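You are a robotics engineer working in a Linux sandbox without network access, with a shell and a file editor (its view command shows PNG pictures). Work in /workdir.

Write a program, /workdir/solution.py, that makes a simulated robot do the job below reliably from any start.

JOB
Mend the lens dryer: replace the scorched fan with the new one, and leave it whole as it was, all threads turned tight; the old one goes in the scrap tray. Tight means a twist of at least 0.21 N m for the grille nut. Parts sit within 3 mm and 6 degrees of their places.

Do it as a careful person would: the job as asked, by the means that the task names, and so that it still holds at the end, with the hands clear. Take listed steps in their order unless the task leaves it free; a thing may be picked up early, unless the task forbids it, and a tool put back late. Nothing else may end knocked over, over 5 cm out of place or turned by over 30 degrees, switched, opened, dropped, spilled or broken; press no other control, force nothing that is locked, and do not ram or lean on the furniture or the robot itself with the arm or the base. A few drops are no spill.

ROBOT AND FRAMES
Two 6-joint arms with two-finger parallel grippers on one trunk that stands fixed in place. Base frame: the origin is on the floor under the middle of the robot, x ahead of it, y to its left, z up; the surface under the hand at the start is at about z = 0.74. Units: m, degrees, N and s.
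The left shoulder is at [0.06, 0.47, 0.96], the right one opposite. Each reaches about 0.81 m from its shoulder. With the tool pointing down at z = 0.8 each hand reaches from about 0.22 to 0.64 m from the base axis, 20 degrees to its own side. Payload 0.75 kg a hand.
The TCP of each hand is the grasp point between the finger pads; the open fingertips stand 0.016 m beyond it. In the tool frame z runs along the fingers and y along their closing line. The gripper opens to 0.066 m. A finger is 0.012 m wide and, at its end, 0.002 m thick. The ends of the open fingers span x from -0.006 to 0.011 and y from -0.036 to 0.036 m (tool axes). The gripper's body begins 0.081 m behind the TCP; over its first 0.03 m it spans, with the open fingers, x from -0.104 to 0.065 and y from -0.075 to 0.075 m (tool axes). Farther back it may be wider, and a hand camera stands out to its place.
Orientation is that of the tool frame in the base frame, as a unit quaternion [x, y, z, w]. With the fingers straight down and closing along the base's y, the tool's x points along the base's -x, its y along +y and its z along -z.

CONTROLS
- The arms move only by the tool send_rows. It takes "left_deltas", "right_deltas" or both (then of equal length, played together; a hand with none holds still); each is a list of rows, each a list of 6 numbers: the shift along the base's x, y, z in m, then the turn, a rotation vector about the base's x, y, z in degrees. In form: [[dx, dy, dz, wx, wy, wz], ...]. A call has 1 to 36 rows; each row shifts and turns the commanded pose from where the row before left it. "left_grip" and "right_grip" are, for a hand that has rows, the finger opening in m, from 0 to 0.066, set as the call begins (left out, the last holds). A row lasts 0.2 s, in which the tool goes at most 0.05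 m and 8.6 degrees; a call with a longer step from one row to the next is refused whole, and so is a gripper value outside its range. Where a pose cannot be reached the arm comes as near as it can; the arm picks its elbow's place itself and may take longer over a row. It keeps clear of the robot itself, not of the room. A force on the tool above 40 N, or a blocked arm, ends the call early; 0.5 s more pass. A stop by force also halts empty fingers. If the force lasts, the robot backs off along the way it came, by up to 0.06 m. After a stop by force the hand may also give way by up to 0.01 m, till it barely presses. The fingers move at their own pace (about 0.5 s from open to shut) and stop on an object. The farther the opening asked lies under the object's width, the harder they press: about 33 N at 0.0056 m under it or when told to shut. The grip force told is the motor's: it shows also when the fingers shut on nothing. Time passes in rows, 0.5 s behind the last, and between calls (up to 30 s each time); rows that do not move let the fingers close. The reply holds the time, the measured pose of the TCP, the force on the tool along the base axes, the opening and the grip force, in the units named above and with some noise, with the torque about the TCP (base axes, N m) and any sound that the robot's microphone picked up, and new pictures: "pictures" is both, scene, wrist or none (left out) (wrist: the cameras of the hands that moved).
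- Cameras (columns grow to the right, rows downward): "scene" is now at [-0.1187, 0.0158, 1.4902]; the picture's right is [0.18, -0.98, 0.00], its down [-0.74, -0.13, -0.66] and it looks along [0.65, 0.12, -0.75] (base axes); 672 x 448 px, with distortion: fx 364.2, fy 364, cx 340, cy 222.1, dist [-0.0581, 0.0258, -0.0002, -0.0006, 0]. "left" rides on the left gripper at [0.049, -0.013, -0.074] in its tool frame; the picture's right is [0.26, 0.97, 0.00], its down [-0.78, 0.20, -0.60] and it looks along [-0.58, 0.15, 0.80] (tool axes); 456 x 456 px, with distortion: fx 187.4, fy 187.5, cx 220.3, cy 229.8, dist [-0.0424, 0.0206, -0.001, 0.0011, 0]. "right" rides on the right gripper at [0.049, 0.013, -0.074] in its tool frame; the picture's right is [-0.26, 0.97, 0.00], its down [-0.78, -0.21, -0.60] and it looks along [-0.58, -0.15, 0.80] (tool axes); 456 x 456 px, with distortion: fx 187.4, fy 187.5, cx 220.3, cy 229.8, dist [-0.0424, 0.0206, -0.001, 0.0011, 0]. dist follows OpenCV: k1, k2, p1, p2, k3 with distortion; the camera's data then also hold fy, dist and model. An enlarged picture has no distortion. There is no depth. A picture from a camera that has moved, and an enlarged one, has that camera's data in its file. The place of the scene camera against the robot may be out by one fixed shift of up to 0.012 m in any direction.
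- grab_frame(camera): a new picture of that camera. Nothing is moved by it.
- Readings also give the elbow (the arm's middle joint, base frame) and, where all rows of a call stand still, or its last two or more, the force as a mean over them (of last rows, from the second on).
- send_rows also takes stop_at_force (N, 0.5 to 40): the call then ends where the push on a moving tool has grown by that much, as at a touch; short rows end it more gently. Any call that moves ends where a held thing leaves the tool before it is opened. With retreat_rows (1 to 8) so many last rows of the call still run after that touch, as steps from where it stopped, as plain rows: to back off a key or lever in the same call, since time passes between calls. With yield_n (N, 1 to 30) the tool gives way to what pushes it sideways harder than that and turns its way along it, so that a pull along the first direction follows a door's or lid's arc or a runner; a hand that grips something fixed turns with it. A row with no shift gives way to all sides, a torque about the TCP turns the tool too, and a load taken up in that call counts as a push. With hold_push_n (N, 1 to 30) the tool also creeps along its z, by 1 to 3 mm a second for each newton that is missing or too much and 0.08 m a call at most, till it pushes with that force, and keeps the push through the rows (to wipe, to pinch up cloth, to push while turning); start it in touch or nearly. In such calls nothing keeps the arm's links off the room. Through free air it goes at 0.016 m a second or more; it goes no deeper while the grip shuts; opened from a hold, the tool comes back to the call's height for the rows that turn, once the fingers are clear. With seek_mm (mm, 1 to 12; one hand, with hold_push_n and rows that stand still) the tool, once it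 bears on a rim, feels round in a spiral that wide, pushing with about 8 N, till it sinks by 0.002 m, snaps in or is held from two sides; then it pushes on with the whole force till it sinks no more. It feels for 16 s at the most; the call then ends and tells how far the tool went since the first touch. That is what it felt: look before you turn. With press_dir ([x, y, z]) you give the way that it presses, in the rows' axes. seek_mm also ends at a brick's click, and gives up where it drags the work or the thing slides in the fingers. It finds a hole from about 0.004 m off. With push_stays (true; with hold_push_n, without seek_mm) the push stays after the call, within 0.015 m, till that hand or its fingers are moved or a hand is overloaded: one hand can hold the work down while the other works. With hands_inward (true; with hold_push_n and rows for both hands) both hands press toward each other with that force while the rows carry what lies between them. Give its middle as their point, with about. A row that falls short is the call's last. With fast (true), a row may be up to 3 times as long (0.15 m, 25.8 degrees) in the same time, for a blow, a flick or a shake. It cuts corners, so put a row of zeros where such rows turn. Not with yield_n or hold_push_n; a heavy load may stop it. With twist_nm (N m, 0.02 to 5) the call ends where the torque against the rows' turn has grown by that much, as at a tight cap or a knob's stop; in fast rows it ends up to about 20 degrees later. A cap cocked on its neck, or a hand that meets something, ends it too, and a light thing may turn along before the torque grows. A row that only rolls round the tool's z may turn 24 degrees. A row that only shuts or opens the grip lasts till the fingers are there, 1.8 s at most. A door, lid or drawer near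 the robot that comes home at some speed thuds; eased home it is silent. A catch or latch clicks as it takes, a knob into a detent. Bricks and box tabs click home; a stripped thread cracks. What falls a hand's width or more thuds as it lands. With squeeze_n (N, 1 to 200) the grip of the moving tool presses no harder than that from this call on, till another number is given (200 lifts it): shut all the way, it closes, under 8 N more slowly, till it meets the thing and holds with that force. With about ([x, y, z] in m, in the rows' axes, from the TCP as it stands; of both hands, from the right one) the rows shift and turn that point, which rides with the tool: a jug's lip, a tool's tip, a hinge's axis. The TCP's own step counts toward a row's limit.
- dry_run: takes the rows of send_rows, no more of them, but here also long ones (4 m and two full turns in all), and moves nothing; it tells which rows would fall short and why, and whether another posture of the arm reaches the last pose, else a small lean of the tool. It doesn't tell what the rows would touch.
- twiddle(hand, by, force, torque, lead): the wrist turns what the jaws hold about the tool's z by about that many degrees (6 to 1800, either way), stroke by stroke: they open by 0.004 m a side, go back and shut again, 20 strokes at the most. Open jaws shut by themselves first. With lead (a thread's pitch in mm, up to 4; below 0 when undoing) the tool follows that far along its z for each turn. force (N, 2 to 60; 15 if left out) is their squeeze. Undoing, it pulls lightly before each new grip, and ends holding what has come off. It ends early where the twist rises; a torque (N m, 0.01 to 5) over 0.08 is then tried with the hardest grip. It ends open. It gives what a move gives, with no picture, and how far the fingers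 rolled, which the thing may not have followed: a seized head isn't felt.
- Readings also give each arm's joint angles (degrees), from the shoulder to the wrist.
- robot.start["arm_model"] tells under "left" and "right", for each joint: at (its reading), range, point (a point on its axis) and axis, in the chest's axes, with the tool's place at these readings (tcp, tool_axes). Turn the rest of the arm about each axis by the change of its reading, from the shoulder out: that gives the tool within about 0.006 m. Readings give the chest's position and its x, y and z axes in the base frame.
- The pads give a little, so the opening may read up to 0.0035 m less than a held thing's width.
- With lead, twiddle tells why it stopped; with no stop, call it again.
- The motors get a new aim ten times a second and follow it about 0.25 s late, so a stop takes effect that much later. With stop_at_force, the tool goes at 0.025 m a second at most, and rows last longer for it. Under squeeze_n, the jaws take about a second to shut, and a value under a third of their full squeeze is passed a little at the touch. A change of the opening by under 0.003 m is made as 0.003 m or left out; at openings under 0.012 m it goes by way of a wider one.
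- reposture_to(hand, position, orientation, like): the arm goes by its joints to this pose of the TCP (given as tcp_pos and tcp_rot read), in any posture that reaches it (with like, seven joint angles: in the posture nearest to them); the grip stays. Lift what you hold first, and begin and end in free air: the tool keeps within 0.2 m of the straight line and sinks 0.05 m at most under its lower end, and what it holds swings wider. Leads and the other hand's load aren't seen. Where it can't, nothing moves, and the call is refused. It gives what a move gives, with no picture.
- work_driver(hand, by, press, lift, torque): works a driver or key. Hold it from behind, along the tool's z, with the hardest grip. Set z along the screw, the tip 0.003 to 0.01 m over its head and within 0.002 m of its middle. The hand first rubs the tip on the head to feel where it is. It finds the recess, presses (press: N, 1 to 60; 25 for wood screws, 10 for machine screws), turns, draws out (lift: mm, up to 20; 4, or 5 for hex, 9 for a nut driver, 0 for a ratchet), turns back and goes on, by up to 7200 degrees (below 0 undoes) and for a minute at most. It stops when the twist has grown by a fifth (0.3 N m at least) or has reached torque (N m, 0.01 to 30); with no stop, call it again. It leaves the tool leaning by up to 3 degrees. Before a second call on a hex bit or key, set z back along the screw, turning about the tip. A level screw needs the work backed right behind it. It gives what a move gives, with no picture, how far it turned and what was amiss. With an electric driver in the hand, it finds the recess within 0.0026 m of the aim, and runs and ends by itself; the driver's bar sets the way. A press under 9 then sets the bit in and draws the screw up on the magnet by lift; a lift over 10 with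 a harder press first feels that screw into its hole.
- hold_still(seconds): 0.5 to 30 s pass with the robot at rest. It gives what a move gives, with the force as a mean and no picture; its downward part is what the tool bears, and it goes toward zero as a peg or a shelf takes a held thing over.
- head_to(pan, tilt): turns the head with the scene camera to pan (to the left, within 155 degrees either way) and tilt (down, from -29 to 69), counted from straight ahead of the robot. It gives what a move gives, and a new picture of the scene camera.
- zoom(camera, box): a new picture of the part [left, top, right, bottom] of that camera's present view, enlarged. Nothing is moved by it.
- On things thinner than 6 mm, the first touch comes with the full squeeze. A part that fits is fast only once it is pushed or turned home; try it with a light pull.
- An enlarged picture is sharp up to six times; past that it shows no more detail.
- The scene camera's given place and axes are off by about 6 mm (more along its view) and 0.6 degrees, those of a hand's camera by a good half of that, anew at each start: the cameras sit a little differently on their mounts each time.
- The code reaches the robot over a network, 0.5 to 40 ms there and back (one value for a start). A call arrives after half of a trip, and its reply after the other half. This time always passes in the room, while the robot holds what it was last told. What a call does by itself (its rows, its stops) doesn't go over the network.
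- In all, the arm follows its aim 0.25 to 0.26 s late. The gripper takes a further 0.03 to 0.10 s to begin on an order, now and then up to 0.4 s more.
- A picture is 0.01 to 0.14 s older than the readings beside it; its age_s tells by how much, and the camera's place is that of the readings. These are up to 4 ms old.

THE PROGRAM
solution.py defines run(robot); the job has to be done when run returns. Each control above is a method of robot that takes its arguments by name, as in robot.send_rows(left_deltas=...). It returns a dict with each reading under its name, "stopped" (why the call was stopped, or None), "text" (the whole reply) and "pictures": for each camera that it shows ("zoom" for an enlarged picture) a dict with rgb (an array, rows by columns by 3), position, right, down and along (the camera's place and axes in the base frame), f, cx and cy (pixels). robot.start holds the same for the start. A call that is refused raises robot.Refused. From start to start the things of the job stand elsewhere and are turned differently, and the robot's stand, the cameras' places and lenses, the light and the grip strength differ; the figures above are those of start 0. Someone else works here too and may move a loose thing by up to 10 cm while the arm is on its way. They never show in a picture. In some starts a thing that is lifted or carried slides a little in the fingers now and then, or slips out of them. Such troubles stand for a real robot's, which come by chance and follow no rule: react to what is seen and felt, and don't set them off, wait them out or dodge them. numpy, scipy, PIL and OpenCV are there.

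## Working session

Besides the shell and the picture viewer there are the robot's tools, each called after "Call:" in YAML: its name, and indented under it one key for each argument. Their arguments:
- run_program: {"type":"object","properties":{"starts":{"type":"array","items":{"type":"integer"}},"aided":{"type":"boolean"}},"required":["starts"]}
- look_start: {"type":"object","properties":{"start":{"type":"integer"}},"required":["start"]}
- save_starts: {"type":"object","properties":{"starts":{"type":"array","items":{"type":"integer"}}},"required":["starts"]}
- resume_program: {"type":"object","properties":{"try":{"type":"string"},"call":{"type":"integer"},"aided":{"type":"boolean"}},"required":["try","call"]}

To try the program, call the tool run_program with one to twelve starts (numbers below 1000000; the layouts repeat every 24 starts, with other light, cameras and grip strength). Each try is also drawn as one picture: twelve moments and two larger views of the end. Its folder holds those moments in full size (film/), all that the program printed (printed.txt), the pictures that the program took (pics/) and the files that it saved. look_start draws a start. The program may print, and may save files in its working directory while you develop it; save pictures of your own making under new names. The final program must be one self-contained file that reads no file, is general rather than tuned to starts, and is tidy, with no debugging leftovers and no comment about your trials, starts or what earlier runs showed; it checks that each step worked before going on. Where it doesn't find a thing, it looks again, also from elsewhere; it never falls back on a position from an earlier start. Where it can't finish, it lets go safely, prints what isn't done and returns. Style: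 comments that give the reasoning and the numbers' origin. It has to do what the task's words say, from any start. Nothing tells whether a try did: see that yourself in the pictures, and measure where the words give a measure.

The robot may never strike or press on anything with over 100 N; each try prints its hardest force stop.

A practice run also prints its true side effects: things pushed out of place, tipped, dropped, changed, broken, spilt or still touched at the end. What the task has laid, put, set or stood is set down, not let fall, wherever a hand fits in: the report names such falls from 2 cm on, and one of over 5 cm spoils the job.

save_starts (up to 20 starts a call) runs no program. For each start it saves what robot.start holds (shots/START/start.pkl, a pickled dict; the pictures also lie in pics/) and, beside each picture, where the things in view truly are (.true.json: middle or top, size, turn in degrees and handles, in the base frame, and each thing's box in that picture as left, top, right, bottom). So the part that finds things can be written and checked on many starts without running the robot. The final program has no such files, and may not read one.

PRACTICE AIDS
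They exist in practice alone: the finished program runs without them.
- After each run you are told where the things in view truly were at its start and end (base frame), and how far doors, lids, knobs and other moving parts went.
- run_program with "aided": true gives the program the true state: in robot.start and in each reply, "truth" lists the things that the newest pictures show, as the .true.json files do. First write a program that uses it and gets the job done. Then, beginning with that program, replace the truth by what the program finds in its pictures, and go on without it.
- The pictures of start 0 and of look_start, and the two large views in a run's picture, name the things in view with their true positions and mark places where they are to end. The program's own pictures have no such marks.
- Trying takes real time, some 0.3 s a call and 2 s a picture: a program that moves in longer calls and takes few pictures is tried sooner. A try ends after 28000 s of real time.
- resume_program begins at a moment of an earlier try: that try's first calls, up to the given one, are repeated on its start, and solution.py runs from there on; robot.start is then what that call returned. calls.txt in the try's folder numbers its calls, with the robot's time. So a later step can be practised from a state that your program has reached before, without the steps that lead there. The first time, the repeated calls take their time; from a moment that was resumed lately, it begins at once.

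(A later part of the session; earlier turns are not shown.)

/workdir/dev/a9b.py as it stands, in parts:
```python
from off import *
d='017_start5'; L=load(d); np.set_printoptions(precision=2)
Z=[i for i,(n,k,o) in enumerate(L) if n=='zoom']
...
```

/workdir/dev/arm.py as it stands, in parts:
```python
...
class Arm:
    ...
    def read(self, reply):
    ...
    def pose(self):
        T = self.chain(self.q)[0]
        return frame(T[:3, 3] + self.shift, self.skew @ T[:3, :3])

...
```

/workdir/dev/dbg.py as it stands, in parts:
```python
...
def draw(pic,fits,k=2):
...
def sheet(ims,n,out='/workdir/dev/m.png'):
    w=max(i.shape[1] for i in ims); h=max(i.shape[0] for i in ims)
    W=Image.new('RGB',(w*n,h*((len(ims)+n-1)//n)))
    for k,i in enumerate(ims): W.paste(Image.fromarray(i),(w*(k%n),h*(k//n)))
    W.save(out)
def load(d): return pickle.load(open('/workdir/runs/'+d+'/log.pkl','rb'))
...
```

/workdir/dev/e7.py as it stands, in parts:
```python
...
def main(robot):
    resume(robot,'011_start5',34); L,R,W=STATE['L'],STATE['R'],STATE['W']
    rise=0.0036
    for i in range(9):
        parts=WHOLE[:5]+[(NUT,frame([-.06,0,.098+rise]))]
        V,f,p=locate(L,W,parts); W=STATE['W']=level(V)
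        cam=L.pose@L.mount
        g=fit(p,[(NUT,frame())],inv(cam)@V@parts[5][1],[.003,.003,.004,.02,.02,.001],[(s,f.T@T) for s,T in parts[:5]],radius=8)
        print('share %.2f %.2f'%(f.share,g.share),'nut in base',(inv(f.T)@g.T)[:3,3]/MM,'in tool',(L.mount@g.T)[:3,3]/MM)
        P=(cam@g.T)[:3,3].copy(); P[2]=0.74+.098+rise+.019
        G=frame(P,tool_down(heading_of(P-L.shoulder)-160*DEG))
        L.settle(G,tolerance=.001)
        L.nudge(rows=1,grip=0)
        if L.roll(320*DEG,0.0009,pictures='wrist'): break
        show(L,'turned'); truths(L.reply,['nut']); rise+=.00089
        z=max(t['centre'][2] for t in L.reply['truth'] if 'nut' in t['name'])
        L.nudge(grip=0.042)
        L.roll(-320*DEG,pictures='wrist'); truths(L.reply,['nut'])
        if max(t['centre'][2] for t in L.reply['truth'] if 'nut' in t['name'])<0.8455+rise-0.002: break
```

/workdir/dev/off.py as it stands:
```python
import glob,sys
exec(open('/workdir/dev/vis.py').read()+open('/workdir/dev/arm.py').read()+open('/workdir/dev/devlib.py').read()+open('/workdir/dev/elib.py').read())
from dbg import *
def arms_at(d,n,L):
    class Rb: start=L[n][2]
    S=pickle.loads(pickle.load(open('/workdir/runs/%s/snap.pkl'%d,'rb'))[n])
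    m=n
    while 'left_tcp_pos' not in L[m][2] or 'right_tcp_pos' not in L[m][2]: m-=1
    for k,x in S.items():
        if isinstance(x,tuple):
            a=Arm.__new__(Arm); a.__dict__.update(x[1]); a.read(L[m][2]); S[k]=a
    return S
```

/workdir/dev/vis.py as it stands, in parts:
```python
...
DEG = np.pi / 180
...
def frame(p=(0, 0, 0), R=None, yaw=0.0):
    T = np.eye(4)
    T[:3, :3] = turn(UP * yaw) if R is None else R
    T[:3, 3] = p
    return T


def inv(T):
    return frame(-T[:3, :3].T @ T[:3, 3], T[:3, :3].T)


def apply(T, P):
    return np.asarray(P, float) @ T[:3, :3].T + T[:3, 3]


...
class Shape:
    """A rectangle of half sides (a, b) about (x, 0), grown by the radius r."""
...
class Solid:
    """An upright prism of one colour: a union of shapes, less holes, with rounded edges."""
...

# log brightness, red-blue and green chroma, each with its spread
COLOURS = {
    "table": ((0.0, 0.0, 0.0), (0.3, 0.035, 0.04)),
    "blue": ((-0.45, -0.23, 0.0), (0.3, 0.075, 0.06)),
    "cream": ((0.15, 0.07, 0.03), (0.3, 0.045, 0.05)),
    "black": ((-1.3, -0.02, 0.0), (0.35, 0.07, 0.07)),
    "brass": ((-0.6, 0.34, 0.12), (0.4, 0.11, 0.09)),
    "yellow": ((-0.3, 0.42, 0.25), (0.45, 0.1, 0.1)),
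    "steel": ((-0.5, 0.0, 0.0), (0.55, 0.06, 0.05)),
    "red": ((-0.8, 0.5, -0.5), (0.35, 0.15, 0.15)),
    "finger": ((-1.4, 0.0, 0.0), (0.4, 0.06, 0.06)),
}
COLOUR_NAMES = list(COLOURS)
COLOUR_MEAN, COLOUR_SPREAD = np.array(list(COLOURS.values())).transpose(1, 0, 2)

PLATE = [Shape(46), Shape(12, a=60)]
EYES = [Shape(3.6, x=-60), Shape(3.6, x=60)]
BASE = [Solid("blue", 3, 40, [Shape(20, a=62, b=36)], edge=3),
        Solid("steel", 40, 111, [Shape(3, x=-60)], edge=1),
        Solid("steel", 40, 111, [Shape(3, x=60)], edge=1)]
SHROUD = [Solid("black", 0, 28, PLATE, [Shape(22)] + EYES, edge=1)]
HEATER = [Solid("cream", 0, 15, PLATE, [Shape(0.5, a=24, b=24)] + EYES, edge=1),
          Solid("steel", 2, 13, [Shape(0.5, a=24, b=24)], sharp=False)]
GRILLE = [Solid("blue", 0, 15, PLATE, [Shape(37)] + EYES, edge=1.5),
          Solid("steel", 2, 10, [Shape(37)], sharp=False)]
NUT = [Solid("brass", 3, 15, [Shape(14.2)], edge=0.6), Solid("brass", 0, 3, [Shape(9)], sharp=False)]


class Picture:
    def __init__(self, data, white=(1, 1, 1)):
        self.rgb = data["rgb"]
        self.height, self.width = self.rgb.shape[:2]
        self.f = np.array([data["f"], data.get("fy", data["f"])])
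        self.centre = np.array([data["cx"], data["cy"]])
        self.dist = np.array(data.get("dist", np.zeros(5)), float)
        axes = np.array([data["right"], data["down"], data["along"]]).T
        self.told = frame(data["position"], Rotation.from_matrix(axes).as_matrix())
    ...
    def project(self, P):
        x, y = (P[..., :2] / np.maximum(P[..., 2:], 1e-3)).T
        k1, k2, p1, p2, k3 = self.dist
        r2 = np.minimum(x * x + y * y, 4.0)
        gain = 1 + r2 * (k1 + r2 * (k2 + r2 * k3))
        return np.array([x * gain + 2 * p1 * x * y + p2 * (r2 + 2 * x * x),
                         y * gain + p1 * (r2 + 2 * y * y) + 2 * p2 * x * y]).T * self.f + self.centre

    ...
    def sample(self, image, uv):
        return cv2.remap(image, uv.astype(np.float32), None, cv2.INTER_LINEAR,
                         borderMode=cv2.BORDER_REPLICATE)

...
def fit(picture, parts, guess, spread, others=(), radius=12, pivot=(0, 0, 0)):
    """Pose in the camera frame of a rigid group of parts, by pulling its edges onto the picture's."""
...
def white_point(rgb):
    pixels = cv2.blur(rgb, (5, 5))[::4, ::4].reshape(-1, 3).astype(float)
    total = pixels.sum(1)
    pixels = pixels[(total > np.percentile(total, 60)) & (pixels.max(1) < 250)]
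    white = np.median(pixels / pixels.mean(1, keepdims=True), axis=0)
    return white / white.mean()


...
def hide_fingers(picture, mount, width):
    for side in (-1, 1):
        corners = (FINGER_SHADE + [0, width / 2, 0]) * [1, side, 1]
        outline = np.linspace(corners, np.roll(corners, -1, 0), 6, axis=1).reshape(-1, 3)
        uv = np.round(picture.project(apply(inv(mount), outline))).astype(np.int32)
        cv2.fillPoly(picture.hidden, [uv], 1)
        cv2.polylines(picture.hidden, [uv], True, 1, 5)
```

Call:
run_program:
  starts: [24,25,26,27,28,29,30,31,32,33,34,35]
  aided: true

```text
start 24: the program ran to its end; ended at 7 s after 4 calls; force stops 0; side effects: none; picture: runs/018_start24/film.png
truly, at the start (base frame, m): dryer base middle [0.358, -0.028, 0.795], turned -138.0 degrees; new fan middle [0.529, 0.003, 0.752], turned -34.0 degrees; fan shroud middle [0.358, -0.028, 0.794], turned -138.0 degrees; heater plate middle [0.358, -0.028, 0.815], turned -138.0 degrees; top grille middle [0.358, -0.028, 0.83], turned -138.0 degrees; grille nut middle [0.403, 0.012, 0.845], turned -138.0 degrees; grille nut middle [0.313, -0.068, 0.845], turned -138.0 degrees; scrap top [0.547, 0.34, 0.744], turned -90.0 degrees; scrap tray middle [0.547, 0.34, 0.752], turned -90.0 degrees; leaflet middle [0.73, -0.019, 0.873], turned -79.0 degrees
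truly, at the end (base frame, m): dryer base middle [0.358, -0.028, 0.795], turned -138.0 degrees; new fan middle [0.529, 0.003, 0.752], turned -34.0 degrees; fan shroud middle [0.358, -0.028, 0.794], turned -138.0 degrees; heater plate middle [0.358, -0.028, 0.815], turned -138.0 degrees; top grille middle [0.358, -0.028, 0.83], turned -138.0 degrees; grille nut middle [0.403, 0.012, 0.845], turned -138.0 degrees; grille nut middle [0.313, -0.068, 0.845], turned -138.0 degrees; scrap top [0.547, 0.34, 0.744], turned -90.0 degrees; yellow show sunglasses left temple middle [0.42, -0.671, 0.767], turned to -0.0 degrees (shut 88.0, open 0.0); show sunglasses middle [0.347, -0.74, 0.762], turned -90.0 degrees; scrap tray middle [0.547, 0.34, 0.752], turned -90.0 degrees; yellow show sunglasses right temple middle [0.423, -0.809, 0.767], turned to 0.0 degrees (shut 88.0, open 0.0); season sign middle [0.542, -0.74, 0.767], turned -90.0 degrees; teal show sunglasses left temple middle [0.37, -0.846, 0.766], turned to -0.0 degrees (shut 88.0, open 0.0); small mirror middle [0.592, -0.74, 0.784], turned -90.0 degrees
truly, parts that move: yellow show sunglasses left temple turns from 88 (shut) to 0 (open) degrees: -0 at the start, -0 to -0 on the way, -0 at the end; yellow show sunglasses right temple turns from 88 (shut) to 0 (open) degrees: 0 at the start, 0 to 0 on the way, 0 at the end; teal show sunglasses left temple turns from 88 (shut) to 0 (open) degrees: -0 at the start, -0 to -0 on the way, -0 at the end

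start 25: the program ran to its end; ended at 6 s after 4 calls; force stops 0; side effects: none; picture: runs/018_start25/film.png
truly, at the start (base frame, m): dryer base middle [0.383, -0.014, 0.795], turned -78.0 degrees; new fan middle [0.449, -0.264, 0.752], turned 122.0 degrees; fan shroud middle [0.383, -0.014, 0.794], turned -78.0 degrees; heater plate middle [0.383, -0.014, 0.815], turned -78.0 degrees; top grille middle [0.383, -0.014, 0.83], turned -78.0 degrees; grille nut middle [0.371, 0.045, 0.845], turned -78.0 degrees; grille nut middle [0.396, -0.072, 0.845], turned -78.0 degrees; scrap top [0.497, 0.34, 0.744], turned -90.0 degrees; scrap tray middle [0.497, 0.34, 0.752], turned -90.0 degrees
truly, at the end (base frame, m): dryer base middle [0.383, -0.014, 0.795], turned -78.0 degrees; new fan middle [0.449, -0.264, 0.752], turned 122.0 degrees; fan shroud middle [0.383, -0.014, 0.794], turned -78.0 degrees; heater plate middle [0.383, -0.014, 0.815], turned -78.0 degrees; top grille middle [0.383, -0.014, 0.83], turned -78.0 degrees; grille nut middle [0.371, 0.045, 0.845], turned -78.0 degrees; grille nut middle [0.396, -0.072, 0.845], turned -78.0 degrees; scrap top [0.497, 0.34, 0.744], turned -90.0 degrees; yellow show sunglasses left temple middle [0.37, -0.671, 0.767], turned to -0.0 degrees (shut 88.0, open 0.0); scrap tray middle [0.497, 0.34, 0.752], turned -90.0 degrees; show sunglasses middle [0.297, -0.74, 0.762], turned -90.0 degrees; season sign middle [0.492, -0.74, 0.767], turned -90.0 degrees; yellow show sunglasses right temple middle [0.373, -0.809, 0.767], turned to 0.0 degrees (shut 88.0, open 0.0); small mirror middle [0.542, -0.74, 0.784], turned -90.0 degrees; sign holder middle [0.517, -0.74, 0.749], turned -90.0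 degrees; teal show sunglasses left temple middle [0.32, -0.846, 0.766], turned to -0.0 degrees (shut 88.0, open 0.0)
truly, parts that move: yellow show sunglasses left temple turns from 88 (shut) to 0 (open) degrees: -0 at the start, -0 to -0 on the way, -0 at the end; yellow show sunglasses right temple turns from 88 (shut) to 0 (open) degrees: 0 at the start, 0 to 0 on the way, 0 at the end; teal show sunglasses left temple turns from 88 (shut) to 0 (open) degrees: -0 at the start, -0 to -0 on the way, -0 at the end

start 26: the program ran to its end; ended at 7 s after 4 calls; force stops 0; side effects: none; picture: runs/018_start26/film.png
truly, at the start (base frame, m): dryer base middle [0.339, 0.016, 0.795], turned -118.0 degrees; new fan middle [0.37, -0.16, 0.752], turned 104.0 degrees; fan shroud middle [0.339, 0.016, 0.794], turned -118.0 degrees; heater plate middle [0.339, 0.016, 0.815], turned -118.0 degrees; top grille middle [0.339, 0.016, 0.83], turned -118.0 degrees; grille nut middle [0.367, 0.07, 0.845], turned -118.0 degrees; grille nut middle [0.311, -0.037, 0.845], turned -118.0 degrees; scrap top [0.497, 0.34, 0.744], turned -90.0 degrees; scrap tray middle [0.497, 0.34, 0.752], turned -90.0 degrees; leaflet middle [0.682, -0.082, 0.873], turned -84.0 degrees
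truly, at the end (base frame, m): dryer base middle [0.339, 0.016, 0.795], turned -118.0 degrees; new fan middle [0.37, -0.16, 0.752], turned 104.0 degrees; fan shroud middle [0.339, 0.016, 0.794], turned -118.0 degrees; heater plate middle [0.339, 0.016, 0.815], turned -118.0 degrees; top grille middle [0.339, 0.016, 0.83], turned -118.0 degrees; grille nut middle [0.367, 0.07, 0.845], turned -118.0 degrees; grille nut middle [0.311, -0.037, 0.845], turned -118.0 degrees; scrap top [0.497, 0.34, 0.744], turned -90.0 degrees; yellow show sunglasses left temple middle [0.37, -0.671, 0.767], turned to -0.0 degrees (shut 88.0, open 0.0); scrap tray middle [0.497, 0.34, 0.752], turned -90.0 degrees; show sunglasses middle [0.297, -0.74, 0.762], turned -90.0 degrees; season sign middle [0.492, -0.74, 0.767], turned -90.0 degrees; yellow show sunglasses right temple middle [0.373, -0.809, 0.767], turned to 0.0 degrees (shut 88.0, open 0.0); small mirror middle [0.542, -0.74, 0.784], turned -90.0 degrees; sign holder middle [0.517, -0.74, 0.749], turned -90.0 degrees; teal show sunglasses left temple middle [0.32, -0.846, 0.766], turned to -0.0 degrees (shut 88.0, open 0.0)
truly, parts that move: yellow show sunglasses left temple turns from 88 (shut) to 0 (open) degrees: -0 at the start, -0 to -0 on the way, -0 at the end; yellow show sunglasses right temple turns from 88 (shut) to 0 (open) degrees: 0 at the start, 0 to 0 on the way, 0 at the end; teal show sunglasses left temple turns from 88 (shut) to 0 (open) degrees: -0 at the start, -0 to -0 on the way, -0 at the end

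start 27: the program ran to its end; ended at 7 s after 4 calls; force stops 0; side effects: none; picture: runs/018_start27/film.png
truly, at the start (base frame, m): dryer base middle [0.422, -0.058, 0.795], turned -60.0 degrees; new fan middle [0.311, -0.232, 0.752], turned 2.0 degrees; fan shroud middle [0.422, -0.058, 0.794], turned -60.0 degrees; heater plate middle [0.422, -0.058, 0.815], turned -60.0 degrees; top grille middle [0.422, -0.058, 0.83], turned -60.0 degrees; grille nut middle [0.392, -0.006, 0.845], turned -60.0 degrees; grille nut middle [0.453, -0.11, 0.845], turned -60.0 degrees; scrap top [0.547, 0.34, 0.744], turned -90.0 degrees
truly, at the end (base frame, m): dryer base middle [0.422, -0.058, 0.795], turned -60.0 degrees; new fan middle [0.311, -0.232, 0.752], turned 2.0 degrees; fan shroud middle [0.422, -0.058, 0.794], turned -60.0 degrees; heater plate middle [0.422, -0.058, 0.815], turned -60.0 degrees; top grille middle [0.422, -0.058, 0.83], turned -60.0 degrees; grille nut middle [0.392, -0.006, 0.845], turned -60.0 degrees; grille nut middle [0.453, -0.11, 0.845], turned -60.0 degrees; scrap top [0.547, 0.34, 0.744], turned -90.0 degrees; yellow show sunglasses left temple middle [0.42, -0.671, 0.767], turned to -0.0 degrees (shut 88.0, open 0.0); show sunglasses middle [0.347, -0.74, 0.762], turned -90.0 degrees; scrap tray middle [0.547, 0.34, 0.752], turned -90.0 degrees; yellow show sunglasses right temple middle [0.423, -0.809, 0.767], turned to 0.0 degrees (shut 88.0, open 0.0); season sign middle [0.542, -0.74, 0.767], turned -90.0 degrees; teal show sunglasses left temple middle [0.37, -0.846, 0.766], turned to -0.0 degrees (shut 88.0, open 0.0); small mirror middle [0.592, -0.74, 0.784], turned -90.0 degrees
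truly, parts that move: yellow show sunglasses left temple turns from 88 (shut) to 0 (open) degrees: -0 at the start, -0 to -0 on the way, -0 at the end; yellow show sunglasses right temple turns from 88 (shut) to 0 (open) degrees: 0 at the start, 0 to 0 on the way, 0 at the end; teal show sunglasses left temple turns from 88 (shut) to 0 (open) degrees: -0 at the start, -0 to -0 on the way, -0 at the end

start 28: the program ran to its end; ended at 6 s after 4 calls; force stops 0; side effects: none; picture: runs/018_start28/film.png
truly, at the start (base frame, m): dryer base middle [0.365, 0.044, 0.795], turned -126.0 degrees; new fan middle [0.283, -0.293, 0.752], turned -113.0 degrees; fan shroud middle [0.365, 0.044, 0.794], turned -126.0 degrees; heater plate middle [0.365, 0.044, 0.815], turned -126.0 degrees; top grille middle [0.365, 0.044, 0.83], turned -126.0 degrees; grille nut middle [0.4, 0.092, 0.845], turned -126.0 degrees; grille nut middle [0.329, -0.005, 0.845], turned -126.0 degrees; scrap top [0.447, 0.34, 0.744], turned -90.0 degrees; scrap tray middle [0.447, 0.34, 0.752], turned -90.0 degrees; leaflet middle [0.634, -0.148, 0.873], turned -105.0 degrees
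truly, at the end (base frame, m): dryer base middle [0.365, 0.044, 0.795], turned -126.0 degrees; new fan middle [0.283, -0.293, 0.752], turned -113.0 degrees; fan shroud middle [0.365, 0.044, 0.794], turned -126.0 degrees; heater plate middle [0.365, 0.044, 0.815], turned -126.0 degrees; top grille middle [0.365, 0.044, 0.83], turned -126.0 degrees; grille nut middle [0.4, 0.092, 0.845], turned -126.0 degrees; grille nut middle [0.329, -0.005, 0.845], turned -126.0 degrees; scrap top [0.447, 0.34, 0.744], turned -90.0 degrees; yellow show sunglasses left temple middle [0.32, -0.671, 0.767], turned to -0.0 degrees (shut 88.0, open 0.0); scrap tray middle [0.447, 0.34, 0.752], turned -90.0 degrees; show sunglasses middle [0.247, -0.74, 0.762], turned -90.0 degrees; season sign middle [0.442, -0.74, 0.767], turned -90.0 degrees; small mirror middle [0.492, -0.74, 0.784], turned -90.0 degrees; sign holder middle [0.467, -0.74, 0.749], turned -90.0 degrees; yellow show sunglasses right temple middle [0.323, -0.809, 0.767], turned to 0.0 degrees (shut 88.0, open 0.0); teal show sunglasses left temple middle [0.27, -0.846, 0.766], turned to -0.0 degrees (shut 88.0, open 0.0)
truly, parts that move: yellow show sunglasses left temple turns from 88 (shut) to 0 (open) degrees: -0 at the start, -0 to -0 on the way, -0 at the end; yellow show sunglasses right temple turns from 88 (shut) to 0 (open) degrees: 0 at the start, 0 to 0 on the way, 0 at the end; teal show sunglasses left temple turns from 88 (shut) to 0 (open) degrees: -0 at the start, -0 to -0 on the way, -0 at the end

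start 29: the program ran to its end; ended at 7 s after 4 calls; force stops 0; side effects: none; picture: runs/018_start29/film.png
truly, at the start (base frame, m): dryer base middle [0.34, 0.012, 0.795], turned -79.0 degrees; new fan middle [0.401, -0.159, 0.752], turned 111.0 degrees; fan shroud middle [0.34, 0.012, 0.794], turned -79.0 degrees; heater plate middle [0.34, 0.012, 0.815], turned -79.0 degrees; top grille middle [0.34, 0.012, 0.83], turned -79.0 degrees; grille nut middle [0.328, 0.071, 0.845], turned -79.0 degrees; grille nut middle [0.352, -0.047, 0.845], turned -79.0 degrees; scrap top [0.497, 0.39, 0.744], turned -90.0 degrees; leaflet middle [0.65, 0.039, 0.873], turned -99.0 degrees
truly, at the end (base frame, m): dryer base middle [0.34, 0.012, 0.795], turned -79.0 degrees; new fan middle [0.401, -0.159, 0.752], turned 111.0 degrees; fan shroud middle [0.34, 0.012, 0.794], turned -79.0 degrees; heater plate middle [0.34, 0.012, 0.815], turned -79.0 degrees; top grille middle [0.34, 0.012, 0.83], turned -79.0 degrees; grille nut middle [0.328, 0.071, 0.845], turned -79.0 degrees; grille nut middle [0.352, -0.047, 0.845], turned -79.0 degrees; scrap top [0.497, 0.39, 0.744], turned -90.0 degrees; yellow show sunglasses left temple middle [0.37, -0.621, 0.767], turned to -0.0 degrees (shut 88.0, open 0.0); show sunglasses middle [0.297, -0.69, 0.762], turned -90.0 degrees; scrap tray middle [0.497, 0.39, 0.752], turned -90.0 degrees; season sign middle [0.492, -0.69, 0.767], turned -90.0 degrees; yellow show sunglasses right temple middle [0.373, -0.759, 0.767], turned to 0.0 degrees (shut 88.0, open 0.0); small mirror middle [0.542, -0.69, 0.784], turned -90.0 degrees; sign holder middle [0.517, -0.69, 0.749], turned -90.0 degrees; teal show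 sunglasses left temple middle [0.32, -0.796, 0.766], turned to -0.0 degrees (shut 88.0, open 0.0)
truly, parts that move: yellow show sunglasses left temple turns from 88 (shut) to 0 (open) degrees: -0 at the start, -0 to -0 on the way, -0 at the end; yellow show sunglasses right temple turns from 88 (shut) to 0 (open) degrees: 0 at the start, 0 to 0 on the way, 0 at the end; teal show sunglasses left temple turns from 88 (shut) to 0 (open) degrees: -0 at the start, -0 to -0 on the way, -0 at the end

start 30: the program ran to its end; ended at 7 s after 4 calls; force stops 0; side effects: none; picture: runs/018_start30/film.png
truly, at the start (base frame, m): dryer base middle [0.39, -0.041, 0.795], turned -67.0 degrees; new fan middle [0.555, -0.311, 0.752], turned 147.0 degrees; fan shroud middle [0.39, -0.041, 0.794], turned -67.0 degrees; heater plate middle [0.39, -0.041, 0.815], turned -67.0 degrees; top grille middle [0.39, -0.041, 0.83], turned -67.0 degrees; grille nut middle [0.367, 0.014, 0.845], turned -67.0 degrees; grille nut middle [0.413, -0.096, 0.845], turned -67.0 degrees; scrap top [0.547, 0.34, 0.744], turned -90.0 degrees; scrap tray middle [0.547, 0.34, 0.752], turned -90.0 degrees; leaflet middle [0.663, -0.02, 0.873], turned -82.0 degrees
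truly, at the end (base frame, m): dryer base middle [0.39, -0.041, 0.795], turned -67.0 degrees; new fan middle [0.555, -0.311, 0.752], turned 147.0 degrees; fan shroud middle [0.39, -0.041, 0.794], turned -67.0 degrees; heater plate middle [0.39, -0.041, 0.815], turned -67.0 degrees; top grille middle [0.39, -0.041, 0.83], turned -67.0 degrees; grille nut middle [0.367, 0.014, 0.845], turned -67.0 degrees; grille nut middle [0.413, -0.096, 0.845], turned -67.0 degrees; scrap top [0.547, 0.34, 0.744], turned -90.0 degrees; yellow show sunglasses left temple middle [0.42, -0.671, 0.767], turned to -0.0 degrees (shut 88.0, open 0.0); show sunglasses middle [0.347, -0.74, 0.762], turned -90.0 degrees; scrap tray middle [0.547, 0.34, 0.752], turned -90.0 degrees; yellow show sunglasses right temple middle [0.423, -0.809, 0.767], turned to 0.0 degrees (shut 88.0, open 0.0); season sign middle [0.542, -0.74, 0.767], turned -90.0 degrees; teal show sunglasses left temple middle [0.37, -0.846, 0.766], turned to -0.0 degrees (shut 88.0, open 0.0)
truly, parts that move: yellow show sunglasses left temple turns from 88 (shut) to 0 (open) degrees: -0 at the start, -0 to -0 on the way, -0 at the end; yellow show sunglasses right temple turns from 88 (shut) to 0 (open) degrees: 0 at the start, 0 to 0 on the way, 0 at the end; teal show sunglasses left temple turns from 88 (shut) to 0 (open) degrees: -0 at the start, -0 to -0 on the way, -0 at the end

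start 31: the program ran to its end; ended at 7 s after 4 calls; force stops 0; side effects: none; picture: runs/018_start31/film.png
truly, at the start (base frame, m): dryer base middle [0.423, 0.019, 0.795], turned -139.0 degrees; new fan middle [0.287, -0.202, 0.752], turned 55.0 degrees; fan shroud middle [0.423, 0.019, 0.794], turned -139.0 degrees; heater plate middle [0.423, 0.019, 0.815], turned -139.0 degrees; top grille middle [0.423, 0.019, 0.83], turned -139.0 degrees; grille nut middle [0.469, 0.058, 0.845], turned -139.0 degrees; grille nut middle [0.378, -0.02, 0.845], turned -139.0 degrees; scrap top [0.497, 0.34, 0.744], turned -90.0 degrees; scrap tray middle [0.497, 0.34, 0.752], turned -90.0 degrees; leaflet middle [0.684, -0.035, 0.873], turned -81.0 degrees
truly, at the end (base frame, m): dryer base middle [0.423, 0.019, 0.795], turned -139.0 degrees; new fan middle [0.287, -0.202, 0.752], turned 55.0 degrees; fan shroud middle [0.423, 0.019, 0.794], turned -139.0 degrees; heater plate middle [0.423, 0.019, 0.815], turned -139.0 degrees; top grille middle [0.423, 0.019, 0.83], turned -139.0 degrees; grille nut middle [0.469, 0.058, 0.845], turned -139.0 degrees; grille nut middle [0.378, -0.02, 0.845], turned -139.0 degrees; scrap top [0.497, 0.34, 0.744], turned -90.0 degrees; yellow show sunglasses left temple middle [0.37, -0.671, 0.767], turned to -0.0 degrees (shut 88.0, open 0.0); scrap tray middle [0.497, 0.34, 0.752], turned -90.0 degrees; show sunglasses middle [0.297, -0.74, 0.762], turned -90.0 degrees; season sign middle [0.492, -0.74, 0.767], turned -90.0 degrees; yellow show sunglasses right temple middle [0.373, -0.809, 0.767], turned to 0.0 degrees (shut 88.0, open 0.0); small mirror middle [0.542, -0.74, 0.784], turned -90.0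 degrees; sign holder middle [0.517, -0.74, 0.749], turned -90.0 degrees; teal show sunglasses left temple middle [0.32, -0.846, 0.766], turned to -0.0 degrees (shut 88.0, open 0.0)
truly, parts that move: yellow show sunglasses left temple turns from 88 (shut) to 0 (open) degrees: -0 at the start, -0 to -0 on the way, -0 at the end; yellow show sunglasses right temple turns from 88 (shut) to 0 (open) degrees: 0 at the start, 0 to 0 on the way, 0 at the end; teal show sunglasses left temple turns from 88 (shut) to 0 (open) degrees: -0 at the start, -0 to -0 on the way, -0 at the end

start 32: the program ran to its end; ended at 7 s after 4 calls; force stops 0; side effects: none; picture: runs/018_start32/film.png
truly, at the start (base frame, m): dryer base middle [0.377, 0.014, 0.795], turned -157.0 degrees; new fan middle [0.358, -0.191, 0.752], turned -127.0 degrees; fan shroud middle [0.377, 0.014, 0.794], turned -157.0 degrees; heater plate middle [0.377, 0.014, 0.815], turned -157.0 degrees; top grille middle [0.377, 0.014, 0.83], turned -157.0 degrees; grille nut middle [0.432, 0.038, 0.845], turned -157.0 degrees; grille nut middle [0.322, -0.01, 0.845], turned -157.0 degrees; scrap top [0.447, 0.34, 0.744], turned -90.0 degrees; leaflet middle [0.665, -0.035, 0.873], turned -86.0 degrees; scrap tray middle [0.447, 0.34, 0.752], turned -90.0 degrees
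truly, at the end (base frame, m): dryer base middle [0.377, 0.014, 0.795], turned -157.0 degrees; new fan middle [0.358, -0.191, 0.752], turned -127.0 degrees; fan shroud middle [0.377, 0.014, 0.794], turned -157.0 degrees; heater plate middle [0.377, 0.014, 0.815], turned -157.0 degrees; top grille middle [0.377, 0.014, 0.83], turned -157.0 degrees; grille nut middle [0.432, 0.038, 0.845], turned -157.0 degrees; grille nut middle [0.322, -0.01, 0.845], turned -157.0 degrees; scrap top [0.447, 0.34, 0.744], turned -90.0 degrees; yellow show sunglasses left temple middle [0.32, -0.671, 0.767], turned to -0.0 degrees (shut 88.0, open 0.0); scrap tray middle [0.447, 0.34, 0.752], turned -90.0 degrees; show sunglasses middle [0.247, -0.74, 0.762], turned -90.0 degrees; season sign middle [0.442, -0.74, 0.767], turned -90.0 degrees; small mirror middle [0.492, -0.74, 0.784], turned -90.0 degrees; sign holder middle [0.467, -0.74, 0.749], turned -90.0 degrees; yellow show sunglasses right temple middle [0.323, -0.809, 0.767], turned to 0.0 degrees (shut 88.0, open 0.0); teal show sunglasses left temple middle [0.27, -0.846, 0.766], turned to -0.0 degrees (shut 88.0, open 0.0)
truly, parts that move: yellow show sunglasses left temple turns from 88 (shut) to 0 (open) degrees: -0 at the start, -0 to -0 on the way, -0 at the end; yellow show sunglasses right temple turns from 88 (shut) to 0 (open) degrees: 0 at the start, 0 to 0 on the way, 0 at the end; teal show sunglasses left temple turns from 88 (shut) to 0 (open) degrees: -0 at the start, -0 to -0 on the way, -0 at the end

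start 33: the program ran to its end; ended at 8 s after 4 calls; force stops 0; side effects: none; picture: runs/018_start33/film.png
truly, at the start (base frame, m): dryer base middle [0.347, 0.027, 0.795], turned -64.0 degrees; new fan middle [0.399, -0.129, 0.752], turned 159.0 degrees; fan shroud middle [0.347, 0.027, 0.794], turned -64.0 degrees; heater plate middle [0.347, 0.027, 0.815], turned -64.0 degrees; top grille middle [0.347, 0.027, 0.83], turned -64.0 degrees; grille nut middle [0.321, 0.081, 0.845], turned -64.0 degrees; grille nut middle [0.374, -0.027, 0.845], turned -64.0 degrees; scrap top [0.447, 0.34, 0.744], turned -90.0 degrees; leaflet middle [0.638, -0.095, 0.873], turned -76.0 degrees; scrap tray middle [0.447, 0.34, 0.752], turned -90.0 degrees
truly, at the end (base frame, m): dryer base middle [0.347, 0.027, 0.795], turned -64.0 degrees; new fan middle [0.399, -0.129, 0.752], turned 159.0 degrees; fan shroud middle [0.347, 0.027, 0.794], turned -64.0 degrees; heater plate middle [0.347, 0.027, 0.815], turned -64.0 degrees; top grille middle [0.347, 0.027, 0.83], turned -64.0 degrees; grille nut middle [0.321, 0.081, 0.845], turned -64.0 degrees; grille nut middle [0.374, -0.027, 0.845], turned -64.0 degrees; scrap top [0.447, 0.34, 0.744], turned -90.0 degrees; yellow show sunglasses left temple middle [0.32, -0.671, 0.767], turned to -0.0 degrees (shut 88.0, open 0.0); scrap tray middle [0.447, 0.34, 0.752], turned -90.0 degrees; show sunglasses middle [0.247, -0.74, 0.762], turned -90.0 degrees; season sign middle [0.442, -0.74, 0.767], turned -90.0 degrees; small mirror middle [0.492, -0.74, 0.784], turned -90.0 degrees; sign holder middle [0.467, -0.74, 0.749], turned -90.0 degrees; yellow show sunglasses right temple middle [0.323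, -0.809, 0.767], turned to 0.0 degrees (shut 88.0, open 0.0); teal show sunglasses left temple middle [0.27, -0.846, 0.766], turned to -0.0 degrees (shut 88.0, open 0.0)
truly, parts that move: yellow show sunglasses left temple turns from 88 (shut) to 0 (open) degrees: -0 at the start, -0 to -0 on the way, -0 at the end; yellow show sunglasses right temple turns from 88 (shut) to 0 (open) degrees: 0 at the start, 0 to 0 on the way, 0 at the end; teal show sunglasses left temple turns from 88 (shut) to 0 (open) degrees: -0 at the start, -0 to -0 on the way, -0 at the end

start 34: the program ran to its end; ended at 7 s after 4 calls; force stops 0; side effects: none; picture: runs/018_start34/film.png
truly, at the start (base frame, m): dryer base middle [0.4, 0.002, 0.795], turned -82.0 degrees; new fan middle [0.44, -0.212, 0.752], turned 48.0 degrees; fan shroud middle [0.4, 0.002, 0.794], turned -82.0 degrees; heater plate middle [0.4, 0.002, 0.815], turned -82.0 degrees; top grille middle [0.4, 0.002, 0.83], turned -82.0 degrees; grille nut middle [0.392, 0.061, 0.845], turned -82.0 degrees; grille nut middle [0.408, -0.058, 0.845], turned -82.0 degrees; scrap top [0.447, 0.34, 0.744], turned -90.0 degrees; leaflet middle [0.665, -0.002, 0.873], turned -104.0 degrees; scrap tray middle [0.447, 0.34, 0.752], turned -90.0 degrees
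truly, at the end (base frame, m): dryer base middle [0.4, 0.002, 0.795], turned -82.0 degrees; new fan middle [0.44, -0.212, 0.752], turned 48.0 degrees; fan shroud middle [0.4, 0.002, 0.794], turned -82.0 degrees; heater plate middle [0.4, 0.002, 0.815], turned -82.0 degrees; top grille middle [0.4, 0.002, 0.83], turned -82.0 degrees; grille nut middle [0.392, 0.061, 0.845], turned -82.0 degrees; grille nut middle [0.408, -0.058, 0.845], turned -82.0 degrees; scrap top [0.447, 0.34, 0.744], turned -90.0 degrees; yellow show sunglasses left temple middle [0.32, -0.671, 0.767], turned to -0.0 degrees (shut 88.0, open 0.0); scrap tray middle [0.447, 0.34, 0.752], turned -90.0 degrees; show sunglasses middle [0.247, -0.74, 0.762], turned -90.0 degrees; season sign middle [0.442, -0.74, 0.767], turned -90.0 degrees; small mirror middle [0.492, -0.74, 0.784], turned -90.0 degrees; sign holder middle [0.467, -0.74, 0.749], turned -90.0 degrees; yellow show sunglasses right temple middle [0.323, -0.809, 0.767], turned to 0.0 degrees (shut 88.0, open 0.0); teal show sunglasses left temple middle [0.27, -0.846, 0.766], turned to -0.0 degrees (shut 88.0, open 0.0)
truly, parts that move: yellow show sunglasses left temple turns from 88 (shut) to 0 (open) degrees: -0 at the start, -0 to -0 on the way, -0 at the end; yellow show sunglasses right temple turns from 88 (shut) to 0 (open) degrees: 0 at the start, 0 to 0 on the way, 0 at the end; teal show sunglasses left temple turns from 88 (shut) to 0 (open) degrees: -0 at the start, -0 to -0 on the way, -0 at the end

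start 35: the program ran to its end; ended at 7 s after 4 calls; force stops 0; side effects: none; picture: runs/018_start35/film.png
truly, at the start (base frame, m): dryer base middle [0.407, -0.012, 0.795], turned -120.0 degrees; new fan middle [0.316, -0.21, 0.752], turned 75.0 degrees; fan shroud middle [0.406, -0.012, 0.794], turned -120.0 degrees; heater plate middle [0.406, -0.012, 0.815], turned -120.0 degrees; top grille middle [0.406, -0.012, 0.83], turned -120.0 degrees; grille nut middle [0.437, 0.04, 0.845], turned -120.0 degrees; grille nut middle [0.376, -0.064, 0.845], turned -120.0 degrees; scrap top [0.447, 0.34, 0.744], turned -90.0 degrees; scrap tray middle [0.447, 0.34, 0.752], turned -90.0 degrees; leaflet middle [0.641, -0.036, 0.873], turned -97.0 degrees
truly, at the end (base frame, m): dryer base middle [0.407, -0.012, 0.795], turned -120.0 degrees; new fan middle [0.316, -0.21, 0.752], turned 75.0 degrees; fan shroud middle [0.406, -0.012, 0.794], turned -120.0 degrees; heater plate middle [0.406, -0.012, 0.815], turned -120.0 degrees; top grille middle [0.406, -0.012, 0.83], turned -120.0 degrees; grille nut middle [0.437, 0.04, 0.845], turned -120.0 degrees; grille nut middle [0.376, -0.064, 0.845], turned -120.0 degrees; scrap top [0.447, 0.34, 0.744], turned -90.0 degrees; yellow show sunglasses left temple middle [0.32, -0.671, 0.767], turned to -0.0 degrees (shut 88.0, open 0.0); scrap tray middle [0.447, 0.34, 0.752], turned -90.0 degrees; show sunglasses middle [0.247, -0.74, 0.762], turned -90.0 degrees; season sign middle [0.442, -0.74, 0.767], turned -90.0 degrees; small mirror middle [0.492, -0.74, 0.784], turned -90.0 degrees; sign holder middle [0.467, -0.74, 0.749], turned -90.0 degrees; yellow show sunglasses right temple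 middle [0.323, -0.809, 0.767], turned to 0.0 degrees (shut 88.0, open 0.0); teal show sunglasses left temple middle [0.27, -0.846, 0.766], turned to -0.0 degrees (shut 88.0, open 0.0)
truly, parts that move: yellow show sunglasses left temple turns from 88 (shut) to 0 (open) degrees: -0 at the start, -0 to -0 on the way, -0 at the end; yellow show sunglasses right temple turns from 88 (shut) to 0 (open) degrees: 0 at the start, 0 to 0 on the way, 0 at the end; teal show sunglasses left temple turns from 88 (shut) to 0 (open) degrees: -0 at the start, -0 to -0 on the way, -0 at the end
```

```bash
cd /workdir/dev && cat ../runs/018_start24/out.txt | cut -c1-200; cat > b1.py <<'E'
from off import *
ims=[]
for s in (24,25,27,28,30,31,33,35):
    L=load('018_start%d'%s); d=L[3][2]['pictures']['scene']; p=Picture(d,white_point(d['rgb']))
    xs=np.arange(.75,.15,-.002); ys=np.arange(.65,-.55,-.002)
    P=np.stack(np.meshgrid(xs,ys,[.74],indexing='ij'),-1)[:,:,0]
    uv=p.project(apply(inv(p.told),P))
    ims.append(cv2.resize(np.clip(p.sample(p.smooth,uv),0,255).astype(np.uint8),(480,240)))
ims.append(cv2.resize(p.rgb,(360,240)))
sheet(ims,3)
E
python3 b1.py
```

```text
#1  l t2 [299.4 469.2 998.5] tilt [0.2 0.0] az -0.1 F [ 4.5 -1.0  1.7] Tz 0.08 w 66.0 lead [-0.5 -0.4 -0.1  0.1  0.5 -0.3]
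0.1997450506465977 [0.1 0.5 1.0] [0.1 0.5 0.9]
#2  r t6 [ 300.0 -469.3  998.1] tilt [ 0.2 -0.0] az -0.1 F [3.9 1.2 1.4] Tz -0.09 w 66.0 lead [-0.5 -0.5 -0.0  0.1  0.5 -0.6]
0.19974275799309824 [ 0.1 -0.5  1.0] [ 0.1 -0.5  0.9]
```

View /workdir/dev/m.png

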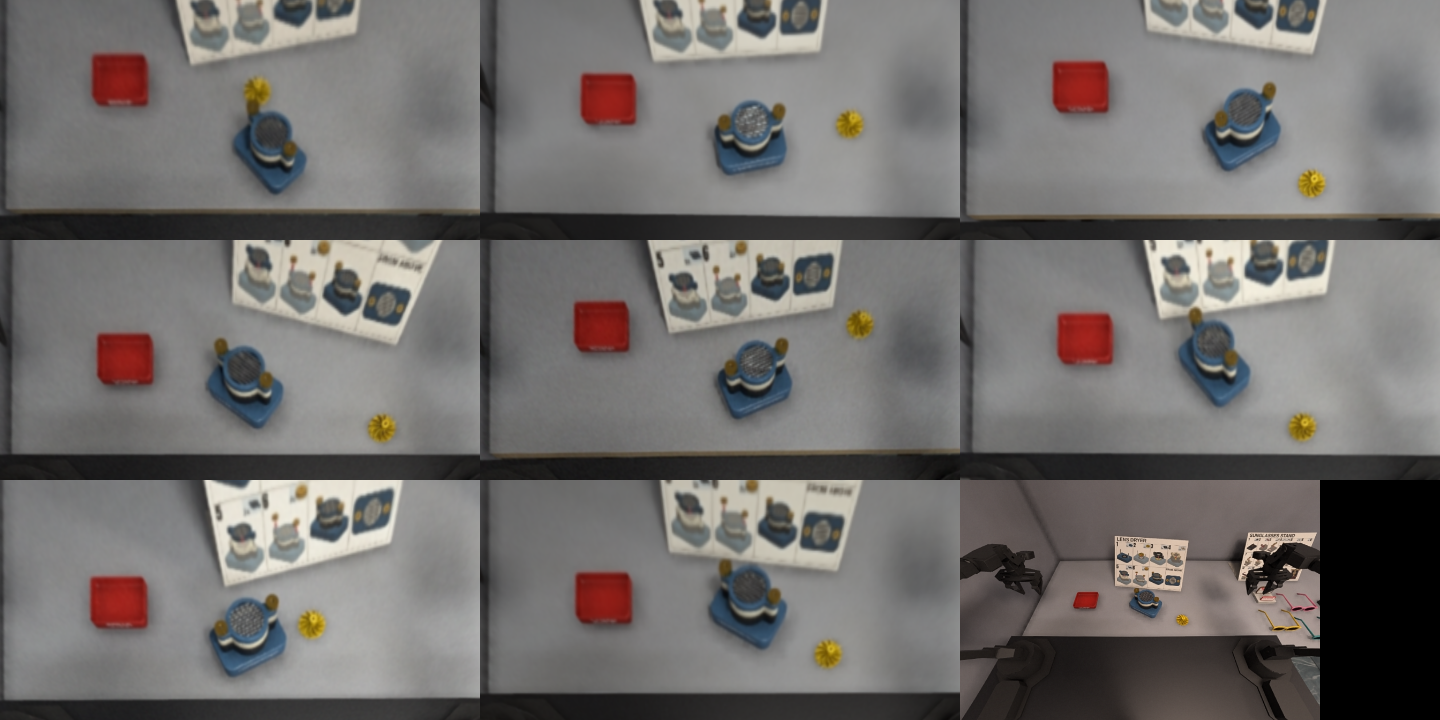

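```bash
cd /workdir/dev && python3 - <<'E'
s=open('vis.py').read()
a=s.index('# log brightness'); b=s.index('class Picture')
s=s[:a]+'''# log brightness, red-blue and green chroma, each with its spread
COLOURS = {
    "table": ((0.0, 0.0, 0.0), (0.35, 0.035, 0.04)),
    "blue": ((-0.5, -0.17, 0.0), (0.4, 0.065, 0.05)),
    "cream": ((0.15, 0.065, 0.03), (0.3, 0.045, 0.05)),
    "black": ((-1.3, -0.03, 0.0), (0.4, 0.06, 0.06)),
    "brass": ((-0.65, 0.3, 0.11), (0.45, 0.11, 0.09)),
    "yellow": ((-0.3, 0.42, 0.23), (0.45, 0.1, 0.1)),
    "brown": ((-1.2, 0.16, -0.01), (0.45, 0.07, 0.06)),
    "steel": ((-0.6, 0.0, 0.0), (0.55, 0.06, 0.05)),
    "red": ((-0.7, 0.5, -0.45), (0.35, 0.15, 0.15)),
}
COLOUR_NAMES = list(COLOURS)
COLOUR_MEAN, COLOUR_SPREAD = np.array(list(COLOURS.values())).transpose(1, 0, 2)

PLATE = [Shape(46), Shape(12, a=60)]
EYES = [Shape(3.6, x=-60), Shape(3.6, x=60)]
BASE = [Solid("blue", 3, 40, [Shape(20, a=62, b=36)], edge=3),
        Solid("black", 40, 40.2, [Shape(35)]),
        Solid("table", 40, 40.4, [Shape(18)]),
        Solid("steel", 40, 60, [Shape(3)], sharp=False),
        Solid("steel", 40, 111, [Shape(3, x=-60), Shape(3, x=60)], sharp=False)]
SHROUD = [Solid("black", 0, 28, PLATE, [Shape(22)] + EYES, edge=1)]
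HEATER = [Solid("cream", 0, 15, PLATE, [Shape(0.5, a=24, b=24)] + EYES, edge=1),
          Solid("steel", 2, 13, [Shape(0.5, a=24, b=24)], sharp=False)]
GRILLE = [Solid("blue", 0, 15, PLATE, [Shape(37)] + EYES, edge=1.5),
          Solid("steel", 2, 10, [Shape(37)], sharp=False)]
NUT = [Solid("brass", 3, 15, [Shape(14.2)], edge=0.6), Solid("brass", 0, 3, [Shape(9)], sharp=False)]
NEW_FAN, OLD_FAN = ([Solid(colour, 0, 3, [Shape(32)]), Solid(colour, 3, 25, [Shape(9)], sharp=False)]
                    for colour in ("yellow", "brown"))
TRAY = [Solid("red", 0, 25, [Shape(10, a=55, b=45)], [Shape(7, a=55, b=45)], edge=1),
        Solid("red", 0, 4, [Shape(8, a=55, b=45)], sharp=False)]


'''+s[b:]
open('vis.py','w').write(s)
E
cat > b2.py <<'E'
from off import *
np.set_printoptions(precision=2)
d='017_start5'; L=load(d)
idx=[(i,n,list(o.get('pictures',{}))) for i,(n,k,o) in enumerate(L) if o.get('pictures')]
print(idx)
def pic(i,key,A):
    p=Picture(L[i][2]['pictures'][key],A.white); hide_fingers(p,A.mount,A.width); return p
def rep(f,p):
    e=f.edges; mm=f.miss*np.linalg.norm(e.P,axis=1)/p.f[0]*1000
    print('  share %.2f'%f.share,' '.join('%d:n%d g%.1f %.2f'%(t,(e.tags==t).sum(),f.good[e.tags==t].mean(),np.median(mm[(e.tags==t)&(f.sure>.3)]) if ((e.tags==t)&(f.sure>.3)).any() else 9) for t in np.unique(e.tags)))
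ims=[]
W=arms_at(d,241,L)['W']
for (i,z,model,seat) in ((241,242,OLD_FAN,.0415),(255,256,BASE[1:3],0)):
    i=[a for a,b,c in idx if a<=i and c==['left']][-1]; z=[a for a,b,c in idx if a>i and c==['zoom']][0]
    A=arms_at(d,i,L)['L']; p=pic(i,'left',A); cam=A.pose@A.mount
    f=fit(p,[(BASE,frame())],inv(cam)@W,[.02]*3+[.02,.02,.1],others=[(OLD_FAN,inv(cam)@W@frame([0,0,seat]))] if seat else [],radius=20,pivot=np.array([0,0,.04])); rep(f,p); ims.append(draw(p,[f],1))
    for q in (p,pic(z,'zoom',A)):
        g=fit(q,[(model,frame([0,0,seat]))],f.T,[.003]*3+[.001]*3,others=[(BASE if seat else BASE[:1],f.T)],pivot=np.array([0,0,.04])); rep(g,q)
        print('rel',(inv(f.T)@g.T)[:3,3]*1000,'eye',inv(f.T)[:3,3]*1000)
    ims.append(draw(q,[g],1))
A=arms_at(d,264,L)['R']; cam=A.pose@A.mount
for q in (pic(264,'right',A),pic(265,'zoom',A)):
    g=fit(q,[(NEW_FAN,frame())],inv(cam)@frame([.401,-.159,.74]),[.02]*3+[.001]*3,radius=40); rep(g,q); print((cam@g.T)[:3,3]*1000)
ims.append(draw(q,[g],1))
i=[a for a,b,c in idx if a<=254 and c==['left']][-1]
A=arms_at(d,i,L)['L']; p=pic(i,'left',A); cam=A.pose@A.mount
g=fit(p,[(TRAY,frame())],inv(cam)@frame([.497,.39,.74],yaw=-90*DEG),[.02]*3+[.02,.02,.1],radius=30); rep(g,p); print((cam@g.T)[:3,3]*1000); ims.append(draw(p,[g],1))
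sheet(ims,3)
E
python3 b2.py
```

```text
[(0, 'start', ['left']), (238, 'zoom', ['zoom']), (240, 'grab_frame', ['left']), (241, 'zoom', ['zoom']), (243, 'send_rows', ['left']), (244, 'send_rows', ['left']), (245, 'send_rows', ['left']), (246, 'send_rows', ['left']), (247, 'send_rows', ['left']), (248, 'zoom', ['zoom']), (253, 'send_rows', ['left']), (255, 'send_rows', ['left']), (256, 'zoom', ['zoom']), (259, 'zoom', ['zoom']), (260, 'grab_frame', ['scene']), (261, 'zoom', ['zoom']), (263, 'send_rows', ['right']), (264, 'send_rows', ['right']), (265, 'zoom', ['zoom'])]
  share 0.97 0:n102 g1.0 0.02 100:n43 g0.9 0.17 101:n27 g1.0 0.01
  share 0.75 0:n60 g0.8 0.19
rel [-1.16  0.05  3.16] eye [-34.66 -27.09 169.25]
  share 0.84 0:n74 g0.8 0.06 1:n29 g1.0 -0.06 2:n4 g1.0 0.12
rel [-1.02 -0.52  4.26] eye [-34.66 -27.09 169.25]
  share 0.99 0:n102 g1.0 -0.05 100:n84 g1.0 -0.05 101:n23 g1.0 -0.07 200:n83 g1.0 0.33 201:n45 g1.0 0.39
  share 0.99 0:n84 g1.0 -0.15 1:n23 g1.0 -0.17 100:n83 g1.0 0.27 101:n45 g1.0 0.36
rel [-0.05 -0.07  0.35] eye [-32.88 -25.41 172.39]
  share 0.77 0:n88 g1.0 -0.06 1:n23 g1.0 -0.00 100:n83 g0.9 0.24 101:n45 g0.0 0.44
rel [0.01 0.20 0.51] eye [-32.88 -25.41 172.39]
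  share 0.89 0:n77 g0.8 -0.00 1:n31 g1.0 -0.05 2:n4 g1.0 0.16
[ 397.04 -159.40  743.46]
  share 0.87 0:n84 g0.8 0.02 1:n31 g1.0 -0.08 2:n4 g1.0 0.08
[ 397.05 -159.20  743.72]
  share 0.97 0:n127 g1.0 0.01
[498.79 406.41 740.89]
```

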